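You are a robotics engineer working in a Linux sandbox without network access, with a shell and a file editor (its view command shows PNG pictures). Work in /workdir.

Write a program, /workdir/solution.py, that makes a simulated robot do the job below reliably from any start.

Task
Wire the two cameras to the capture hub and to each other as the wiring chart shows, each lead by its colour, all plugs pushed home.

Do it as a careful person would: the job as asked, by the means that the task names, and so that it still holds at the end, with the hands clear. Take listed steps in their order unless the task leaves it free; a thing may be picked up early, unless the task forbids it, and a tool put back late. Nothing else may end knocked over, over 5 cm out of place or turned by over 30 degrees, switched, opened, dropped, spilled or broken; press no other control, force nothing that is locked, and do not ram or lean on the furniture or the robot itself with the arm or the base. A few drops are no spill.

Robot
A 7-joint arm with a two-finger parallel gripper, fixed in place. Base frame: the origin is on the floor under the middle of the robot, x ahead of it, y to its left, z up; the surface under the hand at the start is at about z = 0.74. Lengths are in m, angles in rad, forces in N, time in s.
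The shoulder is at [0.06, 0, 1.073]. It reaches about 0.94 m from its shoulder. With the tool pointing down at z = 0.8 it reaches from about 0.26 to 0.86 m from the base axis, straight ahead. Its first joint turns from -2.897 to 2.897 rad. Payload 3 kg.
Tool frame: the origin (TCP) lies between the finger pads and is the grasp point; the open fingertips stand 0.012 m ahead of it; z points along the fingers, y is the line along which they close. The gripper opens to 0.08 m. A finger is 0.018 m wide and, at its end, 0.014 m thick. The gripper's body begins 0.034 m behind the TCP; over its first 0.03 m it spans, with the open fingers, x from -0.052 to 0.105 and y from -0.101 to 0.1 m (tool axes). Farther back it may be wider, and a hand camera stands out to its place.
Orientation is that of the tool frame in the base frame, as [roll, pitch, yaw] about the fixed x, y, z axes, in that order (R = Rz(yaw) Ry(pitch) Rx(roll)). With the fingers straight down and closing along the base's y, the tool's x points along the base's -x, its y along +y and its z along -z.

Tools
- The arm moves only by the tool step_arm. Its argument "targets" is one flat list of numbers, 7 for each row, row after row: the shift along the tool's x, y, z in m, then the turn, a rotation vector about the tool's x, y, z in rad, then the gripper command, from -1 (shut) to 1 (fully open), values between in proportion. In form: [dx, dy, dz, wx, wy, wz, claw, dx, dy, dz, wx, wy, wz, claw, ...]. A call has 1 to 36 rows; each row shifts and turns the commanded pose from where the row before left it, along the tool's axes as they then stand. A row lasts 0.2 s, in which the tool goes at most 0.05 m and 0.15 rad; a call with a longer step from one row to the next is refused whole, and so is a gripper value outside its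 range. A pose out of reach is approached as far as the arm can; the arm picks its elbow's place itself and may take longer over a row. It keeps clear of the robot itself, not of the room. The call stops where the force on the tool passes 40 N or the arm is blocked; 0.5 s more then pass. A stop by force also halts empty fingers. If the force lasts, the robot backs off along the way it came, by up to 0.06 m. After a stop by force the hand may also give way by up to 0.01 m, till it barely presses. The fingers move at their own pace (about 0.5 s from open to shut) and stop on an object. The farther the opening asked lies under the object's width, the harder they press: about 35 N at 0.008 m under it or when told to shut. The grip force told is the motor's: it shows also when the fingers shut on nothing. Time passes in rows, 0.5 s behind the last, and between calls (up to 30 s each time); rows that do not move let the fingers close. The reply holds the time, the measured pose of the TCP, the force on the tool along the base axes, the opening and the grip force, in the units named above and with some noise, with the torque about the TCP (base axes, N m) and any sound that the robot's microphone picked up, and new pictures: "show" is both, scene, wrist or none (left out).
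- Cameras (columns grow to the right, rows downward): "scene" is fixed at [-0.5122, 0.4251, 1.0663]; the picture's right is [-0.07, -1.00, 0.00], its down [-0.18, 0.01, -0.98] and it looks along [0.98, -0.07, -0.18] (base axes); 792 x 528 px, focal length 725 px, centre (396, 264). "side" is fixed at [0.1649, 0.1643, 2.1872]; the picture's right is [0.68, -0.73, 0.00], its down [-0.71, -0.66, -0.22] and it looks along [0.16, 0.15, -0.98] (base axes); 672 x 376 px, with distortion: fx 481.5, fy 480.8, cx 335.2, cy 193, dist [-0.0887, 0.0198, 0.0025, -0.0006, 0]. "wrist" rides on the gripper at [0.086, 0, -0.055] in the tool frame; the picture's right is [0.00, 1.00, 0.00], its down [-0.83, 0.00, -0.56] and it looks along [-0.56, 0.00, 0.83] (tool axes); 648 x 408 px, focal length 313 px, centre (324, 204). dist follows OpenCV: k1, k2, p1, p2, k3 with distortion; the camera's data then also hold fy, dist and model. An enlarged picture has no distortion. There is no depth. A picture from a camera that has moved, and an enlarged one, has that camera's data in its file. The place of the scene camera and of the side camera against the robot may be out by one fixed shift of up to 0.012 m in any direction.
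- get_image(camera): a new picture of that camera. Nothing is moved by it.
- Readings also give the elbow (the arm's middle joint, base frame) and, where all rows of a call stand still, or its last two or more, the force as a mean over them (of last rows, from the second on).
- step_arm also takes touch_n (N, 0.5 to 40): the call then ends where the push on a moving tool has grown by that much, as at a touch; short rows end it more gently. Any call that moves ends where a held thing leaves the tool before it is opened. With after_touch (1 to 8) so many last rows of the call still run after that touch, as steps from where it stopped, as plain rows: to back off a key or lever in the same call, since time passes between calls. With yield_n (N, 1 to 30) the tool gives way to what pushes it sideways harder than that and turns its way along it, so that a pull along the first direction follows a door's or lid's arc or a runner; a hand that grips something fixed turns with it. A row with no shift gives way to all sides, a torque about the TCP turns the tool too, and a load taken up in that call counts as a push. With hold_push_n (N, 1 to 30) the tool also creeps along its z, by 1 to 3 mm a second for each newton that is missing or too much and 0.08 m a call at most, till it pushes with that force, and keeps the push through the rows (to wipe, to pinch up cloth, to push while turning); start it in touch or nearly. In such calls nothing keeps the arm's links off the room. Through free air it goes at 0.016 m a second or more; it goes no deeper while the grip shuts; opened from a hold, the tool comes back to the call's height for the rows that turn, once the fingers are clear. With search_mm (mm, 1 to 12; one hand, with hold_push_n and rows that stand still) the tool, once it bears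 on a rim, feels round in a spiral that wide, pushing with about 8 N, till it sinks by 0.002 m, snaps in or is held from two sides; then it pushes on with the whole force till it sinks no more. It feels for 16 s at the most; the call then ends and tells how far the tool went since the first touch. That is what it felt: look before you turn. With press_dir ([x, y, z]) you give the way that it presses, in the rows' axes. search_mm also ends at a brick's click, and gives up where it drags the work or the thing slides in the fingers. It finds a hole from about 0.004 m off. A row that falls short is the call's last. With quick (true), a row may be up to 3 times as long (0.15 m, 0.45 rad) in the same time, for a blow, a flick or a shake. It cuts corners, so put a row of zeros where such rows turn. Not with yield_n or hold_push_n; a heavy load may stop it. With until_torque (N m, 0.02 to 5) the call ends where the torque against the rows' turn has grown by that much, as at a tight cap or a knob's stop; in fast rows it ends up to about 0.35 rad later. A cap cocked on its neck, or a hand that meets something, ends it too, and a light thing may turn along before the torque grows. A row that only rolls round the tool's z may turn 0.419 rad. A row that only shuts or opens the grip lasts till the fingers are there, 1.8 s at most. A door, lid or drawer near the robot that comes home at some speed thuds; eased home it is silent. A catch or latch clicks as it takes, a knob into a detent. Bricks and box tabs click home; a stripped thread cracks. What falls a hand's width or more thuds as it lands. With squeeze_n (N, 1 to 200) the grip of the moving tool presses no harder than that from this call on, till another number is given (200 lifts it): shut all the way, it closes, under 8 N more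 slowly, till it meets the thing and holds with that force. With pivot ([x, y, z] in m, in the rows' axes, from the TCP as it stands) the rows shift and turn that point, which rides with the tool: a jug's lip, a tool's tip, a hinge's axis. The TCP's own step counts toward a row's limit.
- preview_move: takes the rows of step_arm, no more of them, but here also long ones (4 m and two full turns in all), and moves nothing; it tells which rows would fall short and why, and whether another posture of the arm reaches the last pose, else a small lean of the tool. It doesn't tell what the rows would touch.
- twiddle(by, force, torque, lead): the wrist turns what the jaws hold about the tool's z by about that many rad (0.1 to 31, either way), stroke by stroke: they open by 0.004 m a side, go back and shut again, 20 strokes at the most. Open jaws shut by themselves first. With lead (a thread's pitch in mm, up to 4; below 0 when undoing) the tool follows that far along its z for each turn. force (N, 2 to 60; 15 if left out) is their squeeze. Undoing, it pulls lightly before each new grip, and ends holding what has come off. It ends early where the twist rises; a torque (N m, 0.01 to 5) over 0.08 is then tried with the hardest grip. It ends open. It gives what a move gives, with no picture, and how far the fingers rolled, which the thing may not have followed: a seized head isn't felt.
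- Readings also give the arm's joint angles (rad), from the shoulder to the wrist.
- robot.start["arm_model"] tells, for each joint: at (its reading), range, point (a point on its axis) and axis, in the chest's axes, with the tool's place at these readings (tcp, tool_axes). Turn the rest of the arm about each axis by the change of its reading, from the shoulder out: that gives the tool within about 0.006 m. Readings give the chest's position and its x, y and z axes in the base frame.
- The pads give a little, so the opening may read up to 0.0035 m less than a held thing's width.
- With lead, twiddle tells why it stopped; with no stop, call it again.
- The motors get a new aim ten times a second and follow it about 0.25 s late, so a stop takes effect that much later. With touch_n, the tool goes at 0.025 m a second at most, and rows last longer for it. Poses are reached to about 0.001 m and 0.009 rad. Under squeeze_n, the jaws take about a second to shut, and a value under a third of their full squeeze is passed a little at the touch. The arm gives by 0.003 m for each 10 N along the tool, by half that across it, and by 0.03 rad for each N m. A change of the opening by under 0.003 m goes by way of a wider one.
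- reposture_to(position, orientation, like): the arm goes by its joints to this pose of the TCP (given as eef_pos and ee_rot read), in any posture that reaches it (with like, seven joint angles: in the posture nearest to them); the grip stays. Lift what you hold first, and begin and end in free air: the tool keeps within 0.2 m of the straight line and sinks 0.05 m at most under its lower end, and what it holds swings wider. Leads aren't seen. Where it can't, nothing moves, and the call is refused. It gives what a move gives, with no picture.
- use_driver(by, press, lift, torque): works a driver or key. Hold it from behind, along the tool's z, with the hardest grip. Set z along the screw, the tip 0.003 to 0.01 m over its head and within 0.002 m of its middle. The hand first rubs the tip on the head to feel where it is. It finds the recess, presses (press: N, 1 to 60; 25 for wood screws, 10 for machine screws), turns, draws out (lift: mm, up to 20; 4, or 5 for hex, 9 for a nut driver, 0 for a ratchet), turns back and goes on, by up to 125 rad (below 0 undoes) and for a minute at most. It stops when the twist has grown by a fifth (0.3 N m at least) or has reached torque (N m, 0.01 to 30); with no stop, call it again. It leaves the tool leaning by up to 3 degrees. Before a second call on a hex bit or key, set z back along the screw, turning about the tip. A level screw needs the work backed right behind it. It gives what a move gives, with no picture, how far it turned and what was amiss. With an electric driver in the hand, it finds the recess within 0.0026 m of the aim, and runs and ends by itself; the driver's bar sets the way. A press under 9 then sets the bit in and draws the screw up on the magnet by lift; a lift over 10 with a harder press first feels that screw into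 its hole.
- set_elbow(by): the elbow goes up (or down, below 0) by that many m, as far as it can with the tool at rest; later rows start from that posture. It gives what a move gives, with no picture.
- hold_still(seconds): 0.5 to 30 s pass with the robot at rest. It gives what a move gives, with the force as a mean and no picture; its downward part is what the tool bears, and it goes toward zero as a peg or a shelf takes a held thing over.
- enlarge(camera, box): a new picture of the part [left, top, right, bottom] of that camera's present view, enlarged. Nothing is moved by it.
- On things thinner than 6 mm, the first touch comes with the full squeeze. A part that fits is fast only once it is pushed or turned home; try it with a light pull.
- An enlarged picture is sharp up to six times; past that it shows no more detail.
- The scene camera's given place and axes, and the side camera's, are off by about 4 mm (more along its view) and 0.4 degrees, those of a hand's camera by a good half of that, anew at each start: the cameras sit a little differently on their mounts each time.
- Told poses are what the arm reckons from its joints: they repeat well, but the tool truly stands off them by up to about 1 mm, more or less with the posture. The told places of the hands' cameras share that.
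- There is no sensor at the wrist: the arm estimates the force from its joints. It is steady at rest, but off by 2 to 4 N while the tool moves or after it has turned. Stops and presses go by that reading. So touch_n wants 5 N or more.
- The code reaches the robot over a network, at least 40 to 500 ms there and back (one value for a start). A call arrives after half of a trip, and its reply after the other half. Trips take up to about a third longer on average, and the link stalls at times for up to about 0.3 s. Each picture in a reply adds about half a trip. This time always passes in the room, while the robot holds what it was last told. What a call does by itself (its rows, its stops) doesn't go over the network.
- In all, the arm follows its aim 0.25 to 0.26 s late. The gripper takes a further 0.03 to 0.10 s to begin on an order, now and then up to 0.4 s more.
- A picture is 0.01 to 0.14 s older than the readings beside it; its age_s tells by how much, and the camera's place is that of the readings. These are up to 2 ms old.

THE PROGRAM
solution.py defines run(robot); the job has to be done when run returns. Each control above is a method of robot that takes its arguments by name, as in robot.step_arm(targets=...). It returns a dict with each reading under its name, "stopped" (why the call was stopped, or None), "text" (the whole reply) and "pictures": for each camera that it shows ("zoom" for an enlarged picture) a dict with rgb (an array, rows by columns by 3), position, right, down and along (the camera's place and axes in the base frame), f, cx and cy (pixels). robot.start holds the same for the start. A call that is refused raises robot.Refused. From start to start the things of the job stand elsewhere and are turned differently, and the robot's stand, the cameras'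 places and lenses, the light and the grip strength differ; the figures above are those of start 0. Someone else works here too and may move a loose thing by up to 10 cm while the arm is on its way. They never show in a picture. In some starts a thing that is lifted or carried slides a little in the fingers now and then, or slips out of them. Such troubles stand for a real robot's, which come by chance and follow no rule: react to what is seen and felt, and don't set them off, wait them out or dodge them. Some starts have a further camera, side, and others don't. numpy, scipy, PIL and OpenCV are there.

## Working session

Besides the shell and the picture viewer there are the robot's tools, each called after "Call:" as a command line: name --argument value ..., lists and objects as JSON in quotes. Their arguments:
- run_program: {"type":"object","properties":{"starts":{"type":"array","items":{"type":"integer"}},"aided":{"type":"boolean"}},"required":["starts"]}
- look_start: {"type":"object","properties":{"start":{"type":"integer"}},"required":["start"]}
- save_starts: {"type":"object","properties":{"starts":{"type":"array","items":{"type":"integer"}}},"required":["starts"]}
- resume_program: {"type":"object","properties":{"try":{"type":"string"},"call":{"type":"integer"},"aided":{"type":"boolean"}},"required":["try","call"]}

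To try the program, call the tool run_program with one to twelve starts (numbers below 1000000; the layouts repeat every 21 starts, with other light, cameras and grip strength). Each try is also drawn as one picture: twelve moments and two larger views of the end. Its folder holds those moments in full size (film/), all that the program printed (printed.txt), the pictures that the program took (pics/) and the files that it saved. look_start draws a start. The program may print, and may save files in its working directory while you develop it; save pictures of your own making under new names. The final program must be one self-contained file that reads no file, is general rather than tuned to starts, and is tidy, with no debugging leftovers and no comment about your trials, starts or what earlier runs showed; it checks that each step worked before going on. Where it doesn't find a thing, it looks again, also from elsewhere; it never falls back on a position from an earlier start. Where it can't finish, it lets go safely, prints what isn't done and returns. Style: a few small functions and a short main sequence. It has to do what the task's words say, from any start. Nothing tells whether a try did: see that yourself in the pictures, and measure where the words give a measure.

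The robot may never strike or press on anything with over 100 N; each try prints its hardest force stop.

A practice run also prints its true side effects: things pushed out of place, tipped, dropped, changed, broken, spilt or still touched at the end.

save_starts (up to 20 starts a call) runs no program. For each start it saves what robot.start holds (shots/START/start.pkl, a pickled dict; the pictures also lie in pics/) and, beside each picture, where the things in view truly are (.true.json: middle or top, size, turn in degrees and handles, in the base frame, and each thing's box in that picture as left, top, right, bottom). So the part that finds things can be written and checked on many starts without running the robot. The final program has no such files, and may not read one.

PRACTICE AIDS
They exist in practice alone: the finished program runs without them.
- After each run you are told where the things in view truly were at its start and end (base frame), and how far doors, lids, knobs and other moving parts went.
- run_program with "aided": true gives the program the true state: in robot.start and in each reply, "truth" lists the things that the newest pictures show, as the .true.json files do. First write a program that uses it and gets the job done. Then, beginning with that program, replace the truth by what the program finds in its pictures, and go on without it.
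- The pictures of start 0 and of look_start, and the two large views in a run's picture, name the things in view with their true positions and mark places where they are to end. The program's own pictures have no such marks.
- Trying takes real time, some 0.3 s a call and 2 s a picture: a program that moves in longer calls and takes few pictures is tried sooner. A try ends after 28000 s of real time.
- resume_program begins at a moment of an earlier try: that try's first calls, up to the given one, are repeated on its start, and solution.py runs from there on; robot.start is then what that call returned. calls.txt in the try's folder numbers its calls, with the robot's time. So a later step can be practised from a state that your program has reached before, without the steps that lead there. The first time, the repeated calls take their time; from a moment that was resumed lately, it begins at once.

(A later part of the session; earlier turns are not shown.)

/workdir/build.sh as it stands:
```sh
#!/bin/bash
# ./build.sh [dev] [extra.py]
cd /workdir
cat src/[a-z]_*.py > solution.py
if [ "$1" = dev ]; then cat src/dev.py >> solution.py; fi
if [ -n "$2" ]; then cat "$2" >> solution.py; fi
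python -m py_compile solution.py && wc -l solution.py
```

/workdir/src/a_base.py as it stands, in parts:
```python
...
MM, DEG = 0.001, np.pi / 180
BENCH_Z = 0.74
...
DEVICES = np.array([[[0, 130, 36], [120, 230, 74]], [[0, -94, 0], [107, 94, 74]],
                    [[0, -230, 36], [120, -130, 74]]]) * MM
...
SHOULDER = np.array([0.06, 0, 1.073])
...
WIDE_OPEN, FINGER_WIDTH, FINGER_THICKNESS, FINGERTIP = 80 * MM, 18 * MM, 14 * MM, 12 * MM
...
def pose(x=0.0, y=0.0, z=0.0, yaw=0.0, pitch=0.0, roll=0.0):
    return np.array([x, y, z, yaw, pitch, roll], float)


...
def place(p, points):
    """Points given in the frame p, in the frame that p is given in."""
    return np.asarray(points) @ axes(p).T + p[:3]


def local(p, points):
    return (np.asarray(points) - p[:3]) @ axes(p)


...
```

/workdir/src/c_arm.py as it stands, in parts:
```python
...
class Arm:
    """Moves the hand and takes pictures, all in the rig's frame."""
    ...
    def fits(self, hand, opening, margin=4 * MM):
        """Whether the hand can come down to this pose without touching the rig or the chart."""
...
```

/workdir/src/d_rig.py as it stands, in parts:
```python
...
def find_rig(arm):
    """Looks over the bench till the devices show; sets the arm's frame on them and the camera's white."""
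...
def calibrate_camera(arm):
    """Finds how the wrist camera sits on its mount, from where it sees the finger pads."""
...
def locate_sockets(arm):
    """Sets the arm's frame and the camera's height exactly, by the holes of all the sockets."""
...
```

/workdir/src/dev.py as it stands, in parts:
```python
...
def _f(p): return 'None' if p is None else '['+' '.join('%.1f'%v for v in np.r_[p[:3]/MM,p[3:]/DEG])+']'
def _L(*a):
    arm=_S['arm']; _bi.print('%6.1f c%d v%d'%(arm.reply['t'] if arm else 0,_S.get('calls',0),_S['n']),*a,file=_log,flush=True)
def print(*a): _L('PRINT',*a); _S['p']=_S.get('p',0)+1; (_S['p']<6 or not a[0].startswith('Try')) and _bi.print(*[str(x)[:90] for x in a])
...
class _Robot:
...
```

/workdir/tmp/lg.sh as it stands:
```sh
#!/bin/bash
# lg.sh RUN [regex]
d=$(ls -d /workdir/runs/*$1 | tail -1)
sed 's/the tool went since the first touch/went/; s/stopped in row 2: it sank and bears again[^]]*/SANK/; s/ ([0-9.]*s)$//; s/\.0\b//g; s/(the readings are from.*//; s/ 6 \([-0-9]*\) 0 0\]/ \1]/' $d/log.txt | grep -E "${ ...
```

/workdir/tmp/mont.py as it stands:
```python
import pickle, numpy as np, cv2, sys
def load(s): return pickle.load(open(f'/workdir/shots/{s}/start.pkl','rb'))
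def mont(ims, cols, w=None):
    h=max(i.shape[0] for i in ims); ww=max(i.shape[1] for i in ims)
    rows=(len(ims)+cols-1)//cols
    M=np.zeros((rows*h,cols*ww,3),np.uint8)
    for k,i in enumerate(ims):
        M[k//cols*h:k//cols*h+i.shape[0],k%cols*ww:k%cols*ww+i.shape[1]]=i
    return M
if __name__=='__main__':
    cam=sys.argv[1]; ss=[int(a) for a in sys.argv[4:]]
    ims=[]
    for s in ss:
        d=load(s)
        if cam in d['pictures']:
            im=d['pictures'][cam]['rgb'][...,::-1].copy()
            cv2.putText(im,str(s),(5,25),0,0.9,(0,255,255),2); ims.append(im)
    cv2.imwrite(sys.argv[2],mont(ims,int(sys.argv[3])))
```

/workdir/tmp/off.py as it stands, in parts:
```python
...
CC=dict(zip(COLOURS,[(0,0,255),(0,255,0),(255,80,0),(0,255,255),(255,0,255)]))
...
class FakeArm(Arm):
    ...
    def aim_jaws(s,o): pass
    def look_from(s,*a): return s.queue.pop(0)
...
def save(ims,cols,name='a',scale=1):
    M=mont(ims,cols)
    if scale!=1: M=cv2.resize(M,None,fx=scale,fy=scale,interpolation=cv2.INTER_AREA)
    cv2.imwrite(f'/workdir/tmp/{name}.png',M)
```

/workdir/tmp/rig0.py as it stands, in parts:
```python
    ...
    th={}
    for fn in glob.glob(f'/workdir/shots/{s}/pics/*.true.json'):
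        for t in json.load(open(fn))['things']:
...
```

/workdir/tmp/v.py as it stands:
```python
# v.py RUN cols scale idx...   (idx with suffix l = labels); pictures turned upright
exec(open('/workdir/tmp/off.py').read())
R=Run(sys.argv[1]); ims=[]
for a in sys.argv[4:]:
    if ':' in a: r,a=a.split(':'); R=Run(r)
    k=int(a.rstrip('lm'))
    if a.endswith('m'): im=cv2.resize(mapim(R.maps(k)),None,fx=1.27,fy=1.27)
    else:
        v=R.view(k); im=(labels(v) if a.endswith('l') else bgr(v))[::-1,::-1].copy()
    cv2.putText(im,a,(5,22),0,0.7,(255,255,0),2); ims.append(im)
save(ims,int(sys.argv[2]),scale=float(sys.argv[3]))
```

```bash
cd /workdir && tmp/lg.sh 010_start3 | sed -n '/^ 382.5/,/^ 493.5/p' | cut -c1-170; tmp/lg.sh 010_start8 | sed -n '/^ 426.4/,/^ 491/p' | cut -c1-170; ls runs/010_start3/pics | head -20; ls runs/010_start3/pics | wc -l; ls runs/010_start0/pics | sed -n '100,125p'
```

```text
 382.5 c251 v81 find_plugs yellow 2: [-192 104 6 0] [-194 -142 6 12]
 382.5 c251 v81 find_plugs black 2: [-166 -356 6 36] [-112 -428 6 36]
 382.5 c251 v81 next_job >>> black [-166 -356 36] -> 6 
 390.6 c257 v84 measure_plug [-163.6 -357.6 6.1 33.9 0.5 -3.3] q 0.89 ERR [1 0 0.1 -0.2] tilt 90
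 390.6 c257 v84 freest of 10: [-166.1 -359.2 13.3 33.9 -0 0] open 23 cost 0.4 crowd 0
 397 c260 v84 close_on off [0.7 0.2 0.6 -0.1 0.1 -0.2] w 12.1
 401.2 c263 v85 measure_grip [3.5 -0.1 -8.3 -0.1 -0.4 0] was [2.3 0 -7.8 0 0.4 0] q 0.94 ERR [1.9 0.1 -0.9 -1.1] tilt 90
 408.2 c266 v85    step [-16.8 -66.3 58.1 0.1 1.6 -0.3] w 12.1 F [-3.3 -0.6 -1.3] ['went: [0.0047, 0.0048, 0.0003]', 'heard: snap', 'SANK]
 408.2 c266 v85 push_home True off [1.7 -0.4 -0.2 0 1.2 -0.3]
 418.5 c274 v88 find_plugs yellow 2: [-192 104 6 0] [-194 -142 6 12]
 418.5 c274 v88 find_plugs black 1: 
 418.5 c274 v88 next_job >>> yellow [-194 -142 12] -> 9 
 426.2 c280 v91 measure_plug [-192.7 -144.2 6.8 7.1 6.3 -0.4] q 0.79 ERR [1.6 0.4 0.8 -0] tilt 90
 426.2 c280 v91 freest of 8: [-195.6 -144.6 14.1 7.1 -0 0] open 23 cost 0.4 crowd 0
 432 c283 v91 close_on off [-0.4 0.2 -0.6 0 -0.1 -0.2] w 12.1
 434.9 c286 v92 measure_grip [7.4 -0.1 -5.8 0.2 19 0] was [3.4 -0 -6.7 0 6.4 0] q 0.81 ERR [5.9 -0 1.5 -0.2] tilt 89
 446.7 c289 v92    step [-25.7 -213.4 49 -0.5 -17.4 0.4] w 12.1 F [-0.7 -1.6 -0.2] ['went: [0.0043, 0.0041, -0.0042]', 'SANK]
 448.5 c290 v92 push_home False off [-34 0.5 19.4 0.2 -0.1 0.1]
 450 c292 v93 measure_grip [8.3 0.1 -5.8 0.1 19 -0] was [7.4 -0.1 -5.8 0.2 19 0] q 0.81 ERR [5.9 -0.1 1.5 -0.2] tilt 90
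 462 c295 v93    step [-25.8 -213.3 48.7 -0.3 -18.3 0.4] w 12.1 F [-3.2 -0.4 -0.5] ['went: [0.0043, 0.004, -0.0042]', 'SANK]
 463.8 c296 v93 push_home False off [-34.2 -0.3 19.2 -0 -0.2 -0.1]
 465.1 c298 v94 measure_grip [8.2 0 -6 0.2 18.9 0] was [8.3 0.1 -5.8 0.1 19 -0] q 0.84 ERR [6.9 -0.2 1 0.1] tilt 89
 477.6 c301 v94    step [-26 -213 48.3 -0.9 -18.2 -0.1] w 12.1 F [-2.1 -0.6  1.7] ['went: [0.0039, 0.0041, -0.0042]', 'SANK]
 479.4 c302 v94 push_home False off [-34 0.1 19.6 0.2 -0 0]
 479.4 c302 v94 PRINT Trying again: the yellow plug does not go into camera B.
 493.5 c312 v97 find_plugs yellow 2: [-194 102 6 24] [-180 -212 6 0]
 426.4 c274 v88 find_plugs yellow 2: [-190 74 6 0] [-184 -96 6 12]
 426.4 c274 v88 find_plugs black 1: 
 426.4 c274 v88 next_job >>> yellow [-184 -96 12] -> 9 
 433.1 c280 v91 measure_plug [-182 -95.9 8.2 7.7 4.8 19] q 0.79 ERR [0.6 0.8 0.2 -0.2] tilt 90
 433.1 c280 v91 freest of 10: [-184.9 -96.3 15.4 7.7 -0 0] open 23 cost 0.4 crowd 0.8
 439 c283 v91 close_on off [0.4 0 -0 -0.1 0.2 -0.1] w 11.4
 442 c286 v92 measure_grip [8.1 0 -7.6 0 17.6 0] was [2.6 0 -7.2 0 4.6 0] q 0.73 ERR [7 0 0.8 9.3] tilt 90
 456.5 c289 v92    step [-23.7 -212.5 51.3 -0.2 -15.3 0.3] w 11.4 F [-5.  -2.1 -1.1] ['went: [0.0046, 0.0051, -0.0037]', 'SANK]
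 458.3 c290 v92 push_home False off [-33.7 -0.5 19.6 0.1 0 -0.2]
 459.7 c292 v93 measure_grip [9.8 -0.1 -8.9 0.1 17.5 0] was [8.1 0 -7.6 0 17.6 0] q 0.78 ERR [8.7 0.3 -0.2 7.3] tilt 90
 472.5 c295 v93    step [-23.9 -212.5 52.2 -0.4 -13.8 0.3] w 11.4 F [-0.8  0.6  0.2] ['went: [0.0047, 0.0051, -0.0033]', 'SANK]
 474.3 c296 v93 push_home False off [-33.9 0.1 18.8 -0.3 -0.3 -0]
 475.7 c298 v94 measure_grip [11.1 -0.3 -9.1 0.2 17.7 0] was [9.8 -0.1 -8.9 0.1 17.5 0] q 0.87 ERR [9.9 2.2 -0.7 -49.5] tilt 89
 489 c301 v94    step [-23.7 -212.5 51.9 -0.2 -15.3 0.3] w 11.4 F [-2.1 -1.2 -0.9] ['went: [0.0049, 0.0048, -0.0031]', 'SANK]
 490.8 c302 v94 push_home False off [-34 0.2 19.6 -0 -0.6 -0]
 490.8 c302 v94 PRINT Trying again: the yellow plug does not go into camera B.
 505.7 c312 v97 find_plugs yellow 2: [-190 84 6 24] [-50 -266 6 -12]
 505.7 c312 v97 find_plugs black 1: [-160 -244 6 -72]
 505.7 c312 v97 next_job >>> black [-160 -244 -72] -> 7 
 513.2 c318 v100 measure_plug [-159.4 -243.2 6.3 -75.4 -0.2 1.6] q 0.62 ERR [0.1 0.8 0.3 -0.3] tilt 90
 513.2 c318 v100 is_covered COVERED
 513.2 c318 v100 trace_cable 26 [-183.3 -94.1 6 -116.2 0 0]
 513.2 c318 v100 freest of 384: [-187.9 -147.4 13.3 105 -0 0] open 17 cost 1.8 crowd 0.5
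 513.2 c318 v100 resting_place [-230.6 -142.3 15 105.7 -0 0]
 521.1 c320 v100    step [-188.3 -148.1 16.1 105.2 -0.1 -0.1] w 16.8 F [-1.9 -0.2  3.4] ['stopped in row 7: the force on the tool changed by as much as was asked; the com
 522.7 c321 v100 close_on off [0.1 -0.5 2.8 0.2 -0.1 -0.1] w 3.3
 538.1 c331 v103 find_plugs yellow 2: [-190 84 6 24] [-48 -266 6 -12]
 538.1 c331 v103 find_plugs black 1: 
 538.1 c331 v103 next_job >>> yellow [-48 -266 -12] -> 9 SHIFT
 545.7 c337 v106 measure_plug [-49.4 -266.8 6 -17.4 1.3 1.4] q 0.89 ERR [0.4 0.3 0 0.7] tilt 90
 545.7 c337 v106 trace_cable 24 [-171 -200.3 2 -79.7 0 0]
 545.7 c337 v106 freest of 256: [-87.6 -254.8 13.3 0 -0 0] open 22 cost 0.5 crowd 0
 545.7 c337 v106 resting_place [-147.6 -286.3 15 -20 -0 0]
 552.4 c340 v106 close_on off [-0.6 -0.2 0.1 -0.1 -0.1 0.1] w 2.7
 566.1 c350 v109 find_plugs yellow 2: [-190 84 6 24] [-112 -302 6 -24]
 566.1 c350 v109 find_plugs black 1: [-224 -184 6 -96]
 566.1 c350 v109 next_job >>> black [-224 -184 -96] -> 7 
 573.6 c356 v112 measure_plug [-222 -182.6 5.6 -92.6 1.2 0.4] q 0.79 ERR [0.5 1.2 -0.4 0.5] tilt 90
 573.6 c356 v112 freest of 10: [-221.9 -179.6 13.3 -92.6 -0 0] open 23 cost 0.4 crowd 1
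 580.5 c358 v112    step [-220.9 -179.3 16.2 -92.7 -0 0] w 23.1 F [ 1.5  1.2 -0.2] ['stopped in row 7: the force on the tool changed by as much as was asked; the commande
 582.1 c359 v112 close_on off [1.1 0.3 2.8 -0.1 0 0.1] w 12.3
 587.1 c362 v113 measure_grip [4.4 0 -9.6 -0.1 1.3 -0] was [3.3 -0 -10.5 0 1.2 -0] q 0.91 ERR [0.3 0.8 0.4 -0.2] tilt 90
 600.9 c365 v113    step [-18.4 -146.5 60.2 0.4 -0 -1] w 12.3 F [-0.8  1.8 -1.8] ['went: [0.0045, 0.0047, 0.0005]', 'heard: snap', 'SANK]
 600.9 c365 v113 push_home True off [1.3 0.6 0.7 0.3 1.3 -1]
 610.2 c373 v116 find_plugs yellow 2: [-190 84 6 24] [-110 -302 6 -24]
 610.2 c373 v116 next_job >>> yellow [-190 84 24] -> 2 
 616.3 c379 v119 measure_plug [-190.1 84.4 5.9 26.1 2.2 -2.8] q 0.95 ERR [-0.2 -0 -0.1 -0.8] tilt 90
 616.3 c379 v119 freest of 10: [-192.8 83.1 13.3 26.1 -0 0] open 23 cost 0.4 crowd 0
 622.5 c382 v119 close_on off [0.6 0.5 -0.2 -0.2 -0.1 -0.4] w 12.3
 625.9 c385 v120 measure_grip [3.4 -0.1 -6.3 0.5 0.3 -0] was [2.2 -0 -7.2 0 2.3 0] q 0.86 ERR [0.6 0.9 0.4 -0.2] tilt 90
 632.9 c388 v120    step [-17.4 147.4 56.9 -0.4 0.3 -0.1] w 12.3 F [-3.1 -0.7 -2.4] ['went: [0.0066, 0.0066, 0.0002]', 'heard: snap', 'SANK]
 632.9 c388 v120 push_home True off [1 0.3 0.6 0.1 0.6 -0.1]
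 642.8 c396 v123 find_plugs yellow 1: [-124 -258 6 -60]
 642.8 c396 v123 next_job >>> yellow [-124 -258 -60] -> 9 
 648.7 c402 v126 measure_plug [-122.9 -256.1 5.9 -54.7 1 3.3] q 0.95 ERR [0.4 0.6 -0.1 0.4] tilt 90
 648.7 c402 v126 freest of 10: [-124.7 -253.7 13.3 -54.7 -0 0] open 23 cost 0.4 crowd 0
 654 c404 v126    step [-124.2 -253.4 12.5 -54.8 -0.2 0.1] w 23.4 F [-0.1  1.3  1.1] ['stopped in row 7: the force on the tool passed its limit at 40 N 
 655.6 c405 v126 close_on off [0.4 0.4 -0.9 -0.1 -0.2 0.1] w 12.3
 659.6 c408 v127 measure_grip [3.5 -0.3 -5.7 0.6 -0.6 0] was [3.1 -0 -6.5 0 1.2 -0] q 0.90 ERR [1.1 0.6 0.3 -0.3] tilt 91
 668.1 c411 v127    step [-17.3 -212.6 56.3 -0.5 1.4 0.2] w 12.3 F [-1.4  0.9  1.6] ['went: [0.0041, 0.0044, 0.0003]', 'heard: snap', 'SANK]
 668.1 c411 v127 push_home True off [1.1 0.1 0.5 0.2 0.8 0.2]
 678 c419 v130 best_fit seat red y213 [0.4 0.1 -0 -0.2 0.2 0.2] q 0.94
 678 c419 v130 best_fit seat red y66 [0.4 0.5 0 -0.5 0.2 0.1] q 0.97
 678 c419 v130 best_fit seat blue y22 [0.6 0.3 0 -0.8 -0.2 -0.1] q 0.95
 678 c419 v130 best_fit seat blue y180 [0 0.3 -0 -1.3 -0.1 -0.1] q 0.94
 678 c419 v130 best_fit seat yellow y147 [0.6 0.1 -0 0.3 -0.1 -0] q 0.96
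 678 c419 v130 best_fit seat yellow y-213 [1 0.3 -0 -0.3 -0.4 -0.2] q 0.94
 678 c419 v130 best_fit seat green y-180 [0.7 0.6 0 -2.7 -0.3 -0.3] q 0.94
 678 c419 v130 best_fit seat green y-22 [0.8 0 0 0.2 -0.3 0] q 0.95
 678 c419 v130 best_fit seat black y-147 [1.2 0.5 0 -0.2 -0.2 -0.2] q 0.80
 678 c419 v130 best_fit seat black y-66 [0.7 -0.2 0 1.4 -0.2 -0.1] q 0.78
 678 c419 v130 loose_seats [0, 1, 2, 3, 4, 5, 6, 7, 8, 9] loose []
 679.4 c420 v130 PRINT All ten plugs are home.
000_scene.json
000_scene.png
000_side.json
000_side.png
000_wrist.json
000_wrist.png
002_wrist.json
002_wrist.png
004_zoom.json
004_zoom.png
007_zoom.json
007_zoom.png
009_zoom.json
009_zoom.png
011_zoom.json
011_zoom.png
014_wrist.json
014_wrist.png
016_wrist.json
016_wrist.png
438
174_wrist.png
176_wrist.json
176_wrist.png
178_wrist.json
178_wrist.png
181_wrist.json
181_wrist.png
183_wrist.json
183_wrist.png
185_wrist.json
185_wrist.png
195_wrist.json
195_wrist.png
197_wrist.json
197_wrist.png
199_wrist.json
199_wrist.png
202_wrist.json
202_wrist.png
204_wrist.json
204_wrist.png
206_wrist.json
206_wrist.png
216_wrist.json
216_wrist.png
218_wrist.json
```

View /workdir/runs/010_start3/film.png

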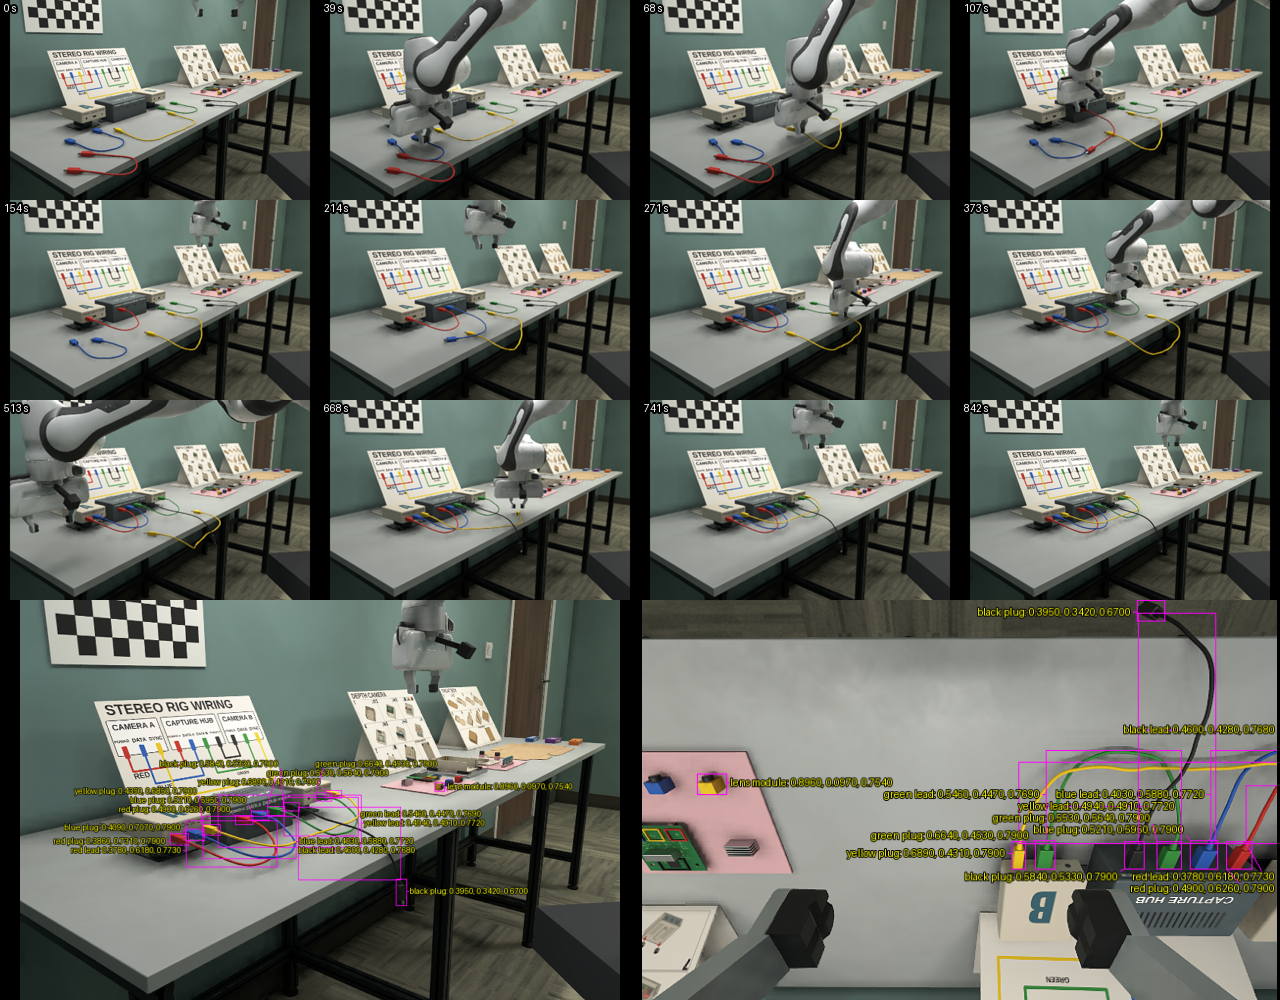

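```bash
cd /workdir && python tmp/v.py 010_start3 3 0.66 79 84 86 88 89 91 010_start8:86 89 91
```

```text
(no output)
```

View /workdir/tmp/a.png

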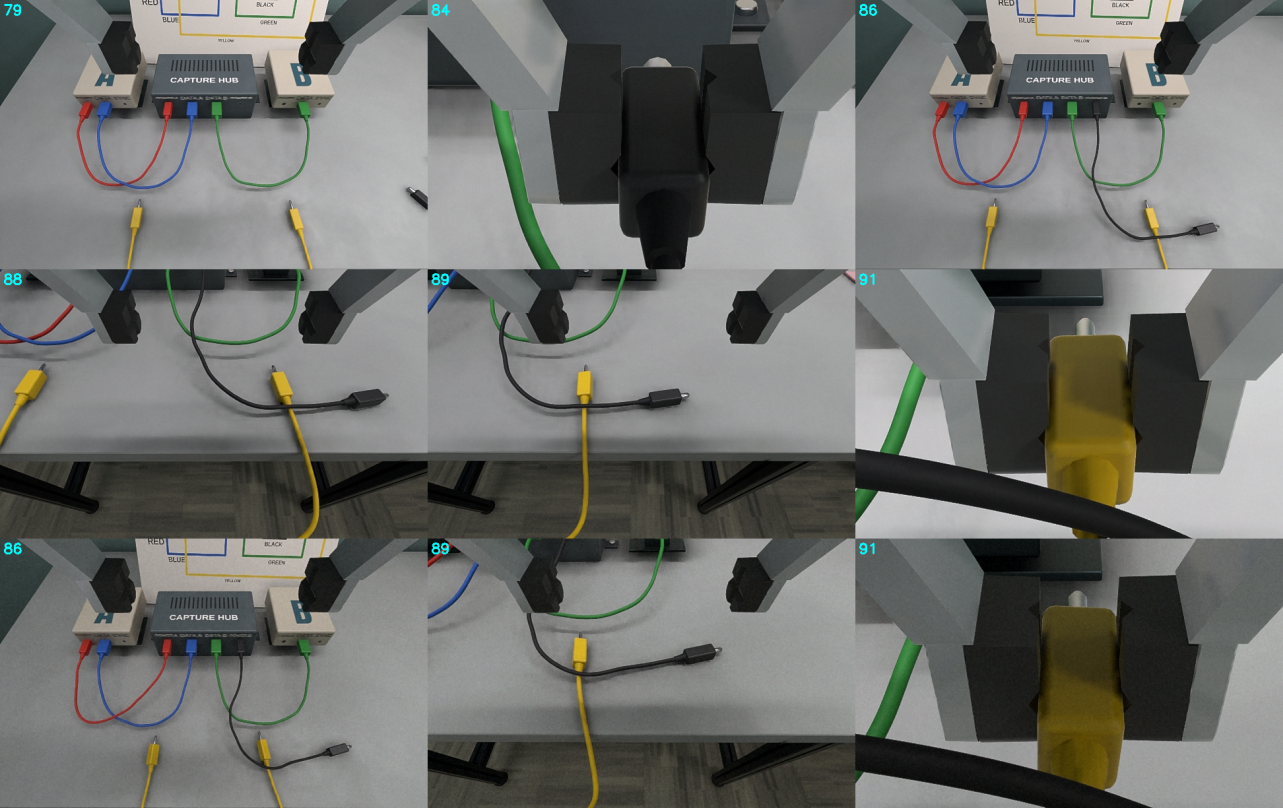

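```bash
cd /workdir && tmp/lg.sh 010_start5 '>>>|PRINT|COVER|none|pop|False|limit|again|loose_seats|resting|thud|w 11|seat y' | cut -c1-110 | awk '{$2="";print}'; python tmp/v.py 010_start3 3 0.66 85 85l 86l 87l 85m 87
```

```text
23.4  v9 next_job >>> yellow [-114 -136 0] -> 9 SHIFT
31.7  v12 resting_place [-230 -80 15 0 -0 0]
54.8  v15 next_job >>> green [-154 -198 24] -> 5
92.5  v22 next_job >>> green [-162 -182 -60] -> 8
131.3  v29 next_job >>> black [-42 -440 -24] -> 7 SHIFT
142.4  v32 resting_place [-147.5 -366.2 15 -15 -0 0]
163.7  v35 next_job >>> black [-8 -354 -36] -> 6
204.1  v42 next_job >>> blue [-22 202 0] -> 4 SHIFT
211.3  v45 resting_place [-150 340 15 -0 -0 0]
233.1  v48 next_job >>> yellow [-92 140 0] -> 2 SHIFT
242.6  v51 resting_place [-229.9 101 15 -5.7 -0 0]
264.6  v54 next_job >>> red [-170 284 -24] -> 3
301.9  v61 next_job >>> red [-160 288 84] -> 0
311.5  v64 is_covered COVERED
311.5  v64 resting_place [-216.9 160.7 15 82.1 -0 0]
336.2  v67 next_job >>> red [-216 238 96] -> 0
345.4  v70 is_covered COVERED
345.4  v70 resting_place [-160.4 200.9 15 80 -0 0]
369.7  v73 next_job >>> red [-162 258 96] -> 0
379.2  v76 is_covered COVERED
379.2  v76 resting_place [-224.4 171.7 15 67.8 -0 0]
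402.8  v79 next_job >>> red [-212 236 96] -> 0
412  v82 is_covered COVERED
412  v82 resting_place [-159.1 230.9 15 76.4 -0 0]
436.5  v85 next_job >>> red [-162 280 96] -> 0
445.9  v88 is_covered COVERED
445.9  v88 resting_place [-223.2 181.7 15 67.8 -0 0]
469.9  v91 next_job >>> red [-218 228 96] -> 0
479  v94 is_covered COVERED
479  v94 resting_place [-159.2 211 15 72.8 -0 0]
503.9  v97 next_job >>> red [-160 262 96] -> 0
513.1  v100 is_covered COVERED
513.1  v100 resting_place [-222.8 181.7 15 60.7 -0 0]
536.5  v103 next_job >>> red [-216 224 96] -> 0
545.8  v106 is_covered COVERED
545.8  v106 resting_place [-157.5 220.8 15 72.8 -0 0]
570.6  v109 next_job >>> red [-160 260 96] -> 0
580  v112 is_covered COVERED
580  v112 resting_place [-227.5 183.3 15 59.9 -0 0]
603.2  v115 next_job >>> red [-220 232 108] -> 0
614.2  v118 is_covered COVERED
614.2  v118 resting_place [-177.8 195.7 15 70.7 -0 0]
638.8  v121 next_job >>> red [-140 272 84] -> 0
678.7  v128 next_job >>> blue [-178 198 48] -> 4
718  v135 next_job >>> blue [-124 190 84] -> 1
726.6  v138 is_covered COVERED
726.6  v138 resting_place [-197.8 130.8 15 97.2 -0 0]
739.1  v138 step [-197.4 130.6 30.2 97.5 -0.3 0.2] w 3.2 F [-0.2 0.8 -0.1] ['heard: pop, pop']
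751.1  v141 loose_seats [4, 5, 6, 8] loose []
759.6  v144 next_job >>> blue [-168 186 72] -> 1
766.9  v147 resting_place [-116.9 220.6 15 80 -0 0]
793  v150 next_job >>> blue [-112 258 84] -> 1
802.1  v153 is_covered COVERED
802.1  v153 resting_place [-215.6 140.5 15 87.9 -0 0]
827.1  v156 next_job >>> blue [-210 176 96] -> 1
869.1  v163 next_job >>> red [-50 150 -72] -> 0
877.6  v166 freest of 0: none
877.6  v166 resting_place [-226.8 198.5 15 -39.2 -0 0]
900.9  v169 next_job >>> red [-118 130 0] -> 3
909.4  v172 is_covered COVERED
909.4  v172 resting_place [-269.2 71 15 11.5 -0 0]
931.2  v175 next_job >>> red [-172 154 0] -> 0
966.5  v182 next_job >>> red [-178 92 -60] -> 3
1006.5  v189 next_job >>> yellow [-188 -82 0] -> 9
1014.5  v192 is_covered COVERED
1014.5  v192 resting_place [-249.9 -41.5 15 5.7 -0 0]
1036.6  v195 next_job >>> yellow [-212 -38 12] -> 9
1050.3  v198 close_on off [-0.3 -0.1 0.2 -0.2 0.1 0.1] w 11.2
1062.9  v199 step [-17.3 -212.9 59.2 -0.3 6.2 -0.1] w 11.2 F [-2.1 -1.5 0.2] ['went: [0.0045, 0.0044,
1072.4  v202 next_job >>> yellow [-242 94 60] -> 2
1110.1  v209 PRINT Trying again: no loose plug is to be seen.
1118.3  v212 next_job >>> black [-170 -216 -72] -> 7
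1155.6  v219 best_fit seat yellow y147 [0.6 0 -0 0.3 -0.2 -0] q 0.95
1155.6  v219 best_fit seat yellow y-213 [0.7 -0 -0 -0.2 -0.8 -0.4] q 0.85
1155.6  v219 loose_seats [0, 1, 2, 3, 4, 5, 6, 7, 8, 9] loose []
1157.2  v219 PRINT All ten plugs are home.
```

View /workdir/tmp/a.png

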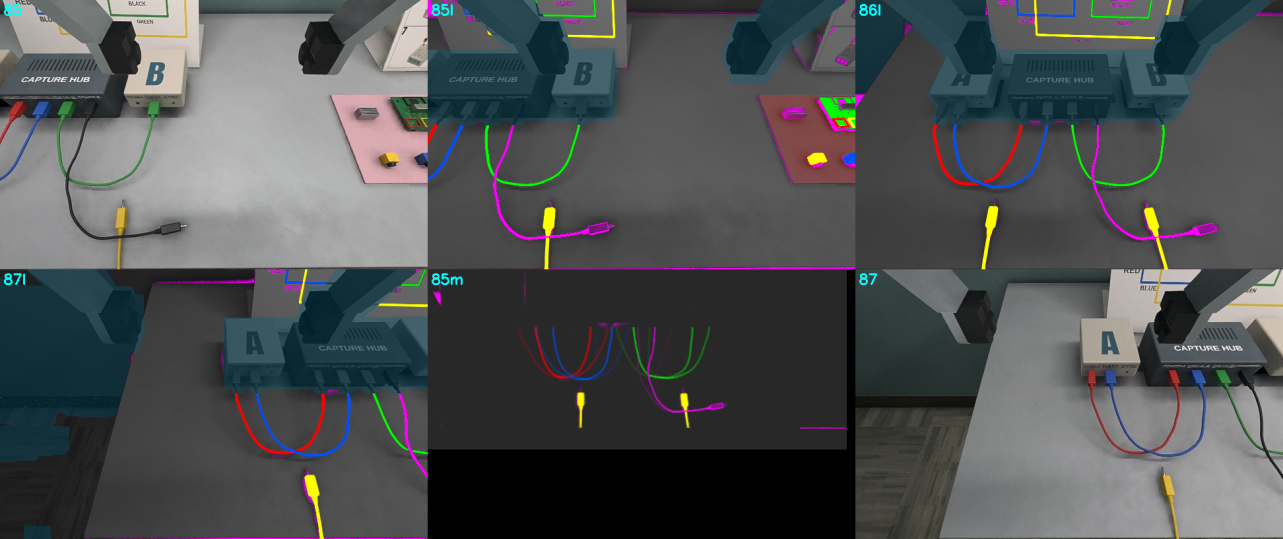

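```bash
cd /workdir; python tmp/v.py 010_start5 3 0.66 52 59 63 66 69 72 120 137 139
```

```text
(no output)
```

View /workdir/tmp/a.png

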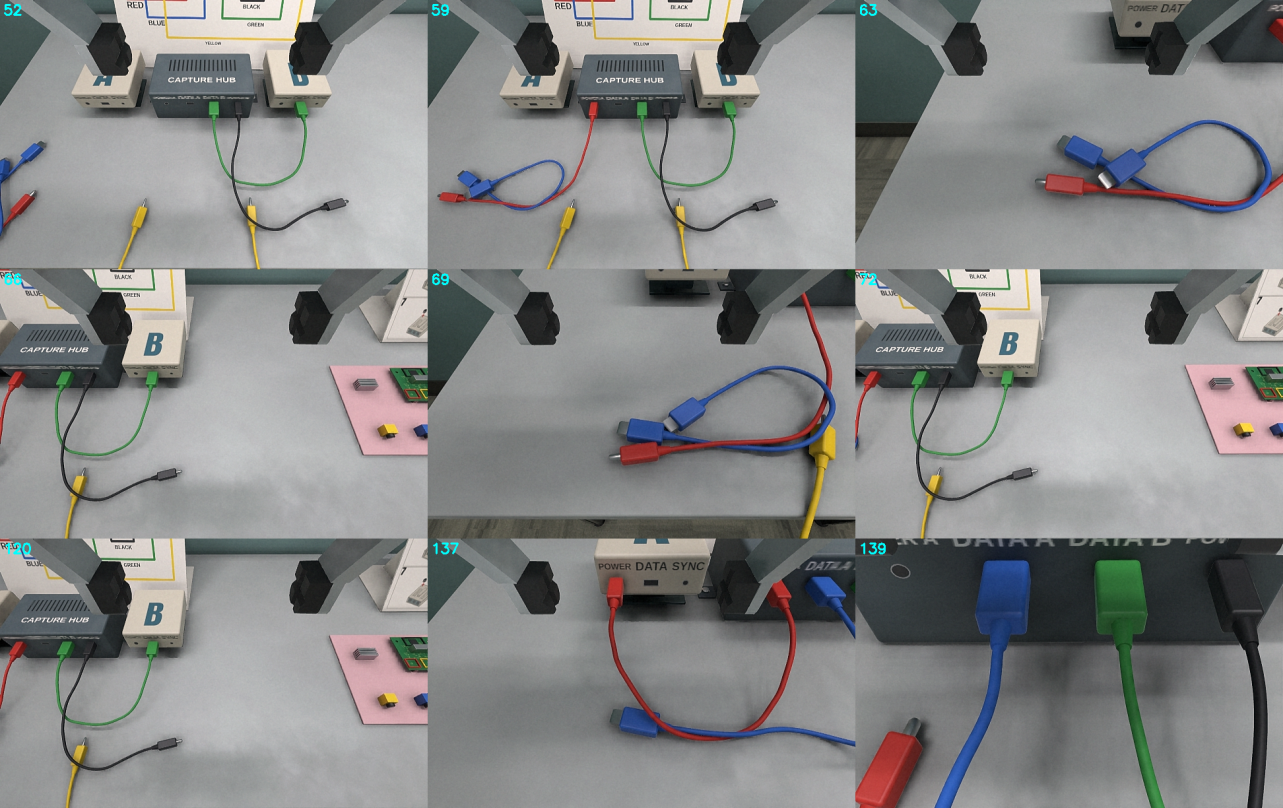

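```bash
cd /workdir && cat > tmp/lay.py <<'EOF'
exec(open('/workdir/tmp/off.py').read())
rigs=pickle.load(open('/workdir/tmp/rigs.pkl','rb')); print(type(rigs), list(rigs.items())[:2] if isinstance(rigs,dict) else rigs[:2])
print(os.listdir('/workdir/shots/0'), os.listdir('/workdir/shots/0/pics'))
T=json.load(open(glob.glob('/workdir/shots/0/pics/*scene*.true.json')[0])); print(str(T)[:900])
EOF
python tmp/lay.py
```

```text
<class 'dict'> [(0, (array([0.48, 0.46, 0.  ]), np.float64(0.7853981633974483))), (1, (array([0.47, 0.6 , 0.  ]), np.float64(0.7853981633974483)))]
['start.pkl', 'pics'] ['000_wrist.true.json', '000_scene.png', '000_side.true.json', '000_wrist.json', '000_scene.json', '000_scene.true.json', '000_wrist.png', '000_side.json', '000_side.png']
{'time_s': 0.0, 'things': [{'name': 'red lead', 'centre': [0.238, 0.6, 0.743], 'corners': [[0.195, 0.569, 0.742], [0.255, 0.552, 0.742], [0.304, 0.652, 0.746], [0.216, 0.68, 0.746]], 'top_z': 0.746, 'box': [97, 397, 232, 445]}, {'name': 'red plug', 'centre': [0.223, 0.702, 0.746], 'size': [0.013, 0.012, 0.05], 'yaw': -18.0, 'tilt': 90, 'foot_top_z': [0.74, 0.752], 'box': [56, 420, 100, 437]}, {'name': 'red plug', 'centre': [0.311, 0.674, 0.746], 'size': [0.013, 0.012, 0.05], 'yaw': -18.0, 'tilt': 90, 'foot_top_z': [0.74, 0.752], 'box': [110, 389, 150, 404]}, {'name': 'blue lead', 'centre': [0.212, 0.508, 0.744], 'corners': [[0.158, 0.513, 0.743], [0.21, 0.454, 0.742], [0.303, 0.523, 0.746], [0.223, 0.597, 0.747]], 'top_z': 0.747, 'box': [180, 395, 319, 456]}, {'name': 'blue plug', 'centre': [0.238, 0.613, 0.746], 'size': [0.018, 0.012, 0.049], 'yaw': -44.0, 'tilt': 88, 'foot_top_z': [0.7
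```

```bash
cd /workdir && cat > tmp/lay.py <<'EOF'
exec(open('/workdir/tmp/off.py').read())
rigs=pickle.load(open('/workdir/tmp/rigs.pkl','rb'))
ims=[]; S=0.42
def px(p): return (int((440-p[1]*1e3)*S*8),int((130-p[0]*1e3)*S*8))
for s in range(21):
    fr=pose(*rigs[s][0][:2],BENCH_Z,rigs[s][1]); im=np.full((int(410*S),int(1000*S),3),150,np.uint8)
    th={}
    for f in glob.glob(f'/workdir/shots/{s}/pics/*.true.json'):
        for t in json.load(open(f))['things']: th[(t['name'],tuple(t['centre']))]=t
    for b in DEVICES: cv2.rectangle(im,px(b[0]),px(b[1]),(90,90,90),-1,8,3)
    cv2.line(im,px([-.27,.44]),px([-.27,-.56]),(255,255,255),1,8,3)
    for (n,_),t in sorted(th.items(),key=lambda e:e[1].get('top_z',1)):
        c=n.split()[0]
        if c not in CC: continue
        col=CC[c] if c!='black' else (0,0,0)
        if 'lead' in n:
            C=local(fr,t['corners'])
            from scipy.interpolate import CubicSpline
            P=[local(fr,q['centre']) for (m,_),q in th.items() if m==c+' plug']
            pts=list(C)
            if len(P)==2:
                P.sort(key=lambda p:-p[1]); C=sorted(C,key=lambda p:p[0])
                back=sorted(C[:2],key=lambda p:-p[1]) ; 
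                mid=local(fr,t['centre']); d=(P[0]+P[1])/2-mid; d/=np.linalg.norm(d); n_=np.array([-d[1],d[0],0])
                C=sorted(C,key=lambda p:p@d); back=sorted(C[:2],key=lambda p:-p@n_); front=sorted(C[2:],key=lambda p:-p@n_)
                pts=np.array([P[0],front[0],back[0],back[1],front[1],P[1]])
                cv2.polylines(im,[np.array([px(p) for p in pts])],False,col,1,cv2.LINE_AA,3)
        else:
            p=pose(*local(fr,t['centre']),np.radians(t['yaw']+90)-fr[3])
            cv2.line(im,px(place(p,[-.02,0,0])),px(place(p,[.02,0,0])),col,5,cv2.LINE_AA,3)
    cv2.putText(im,str(s),(5,18),0,0.6,(255,255,255),2); ims.append(cv2.copyMakeBorder(im,1,1,1,1,0))
save(ims,3)
EOF
python tmp/lay.py
```

```text
(no output)
```

View /workdir/tmp/a.png

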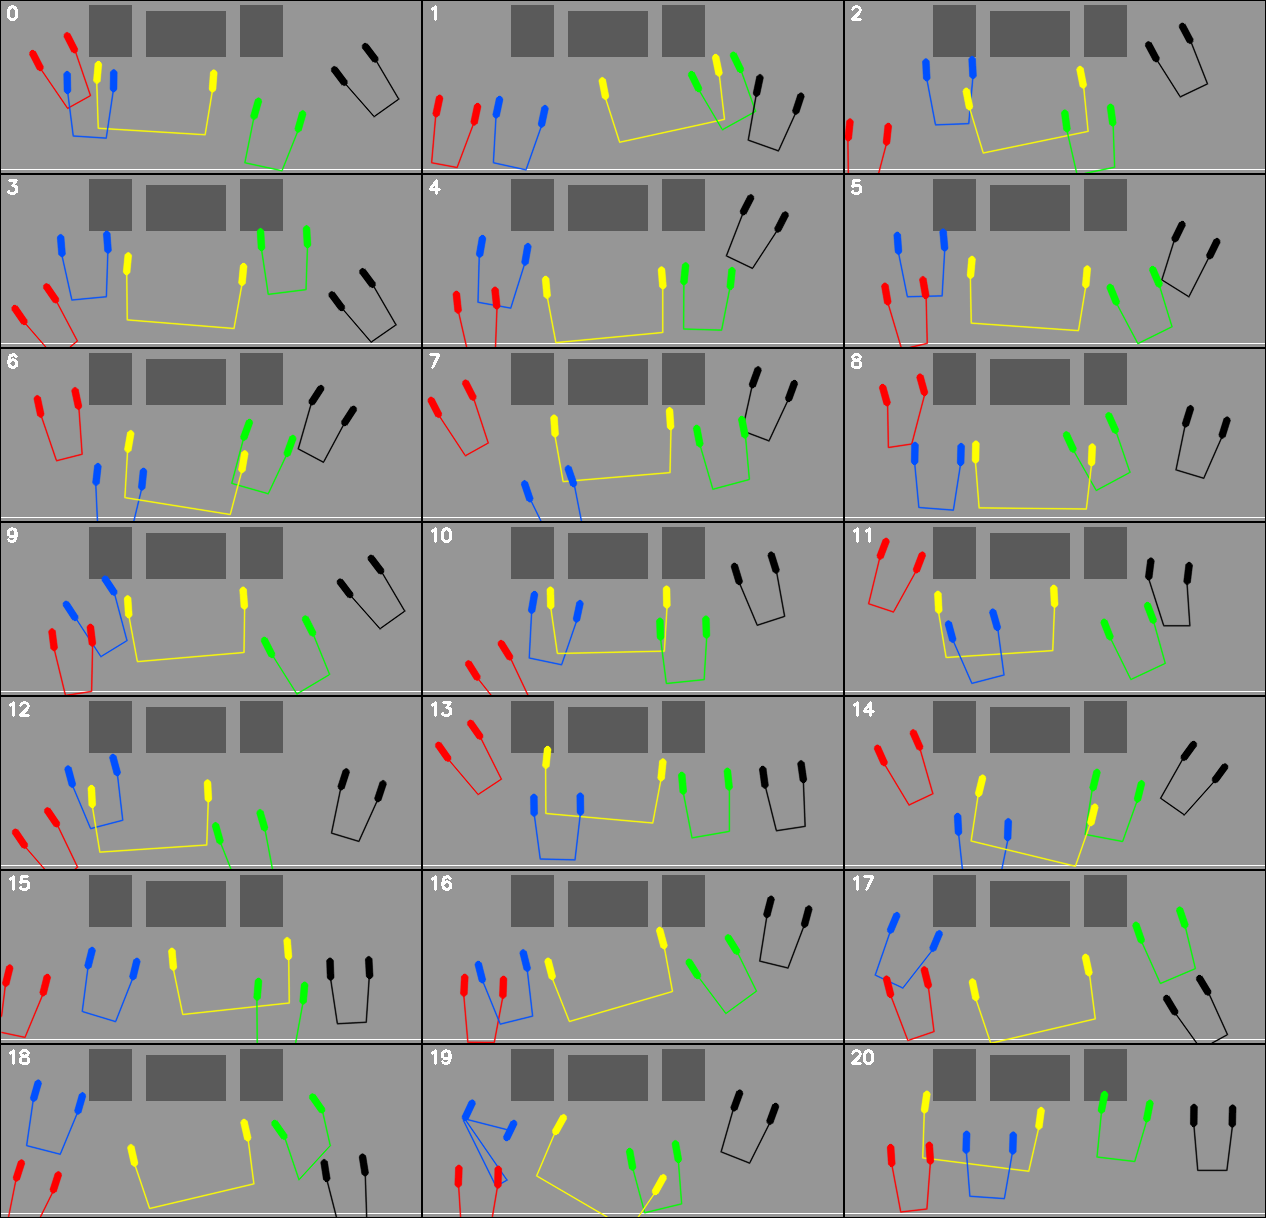

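```bash
cd /workdir && cp -r src src_v2
cat > tmp/collect.py <<'EOF'
def run(robot):
    robot=_Robot(robot); arm=Arm(robot)
    find_rig(arm); calibrate_camera(arm); locate_sockets(arm); arm.aim_jaws(WIDE_OPEN)
    for k,y in enumerate((0.33,0.27,0.13,-0.02,-0.17,-0.31,-0.40)):
        hand=pose(-0.235,y,0.27,0,3*DEG) if k%2 else pose(-0.085,y,0.24,0,22*DEG)
        inward = local(arm.frame, SHOULDER)[:2] - hand[:2]
        while not arm.fits(hand, WIDE_OPEN): hand[:2] += 0.01 * inward
        v=arm.look_from(hand); _L('view',_f(hand),_f(v.hand-hand))
EOF
./build.sh dev tmp/collect.py
```

```text
1004 solution.py
```

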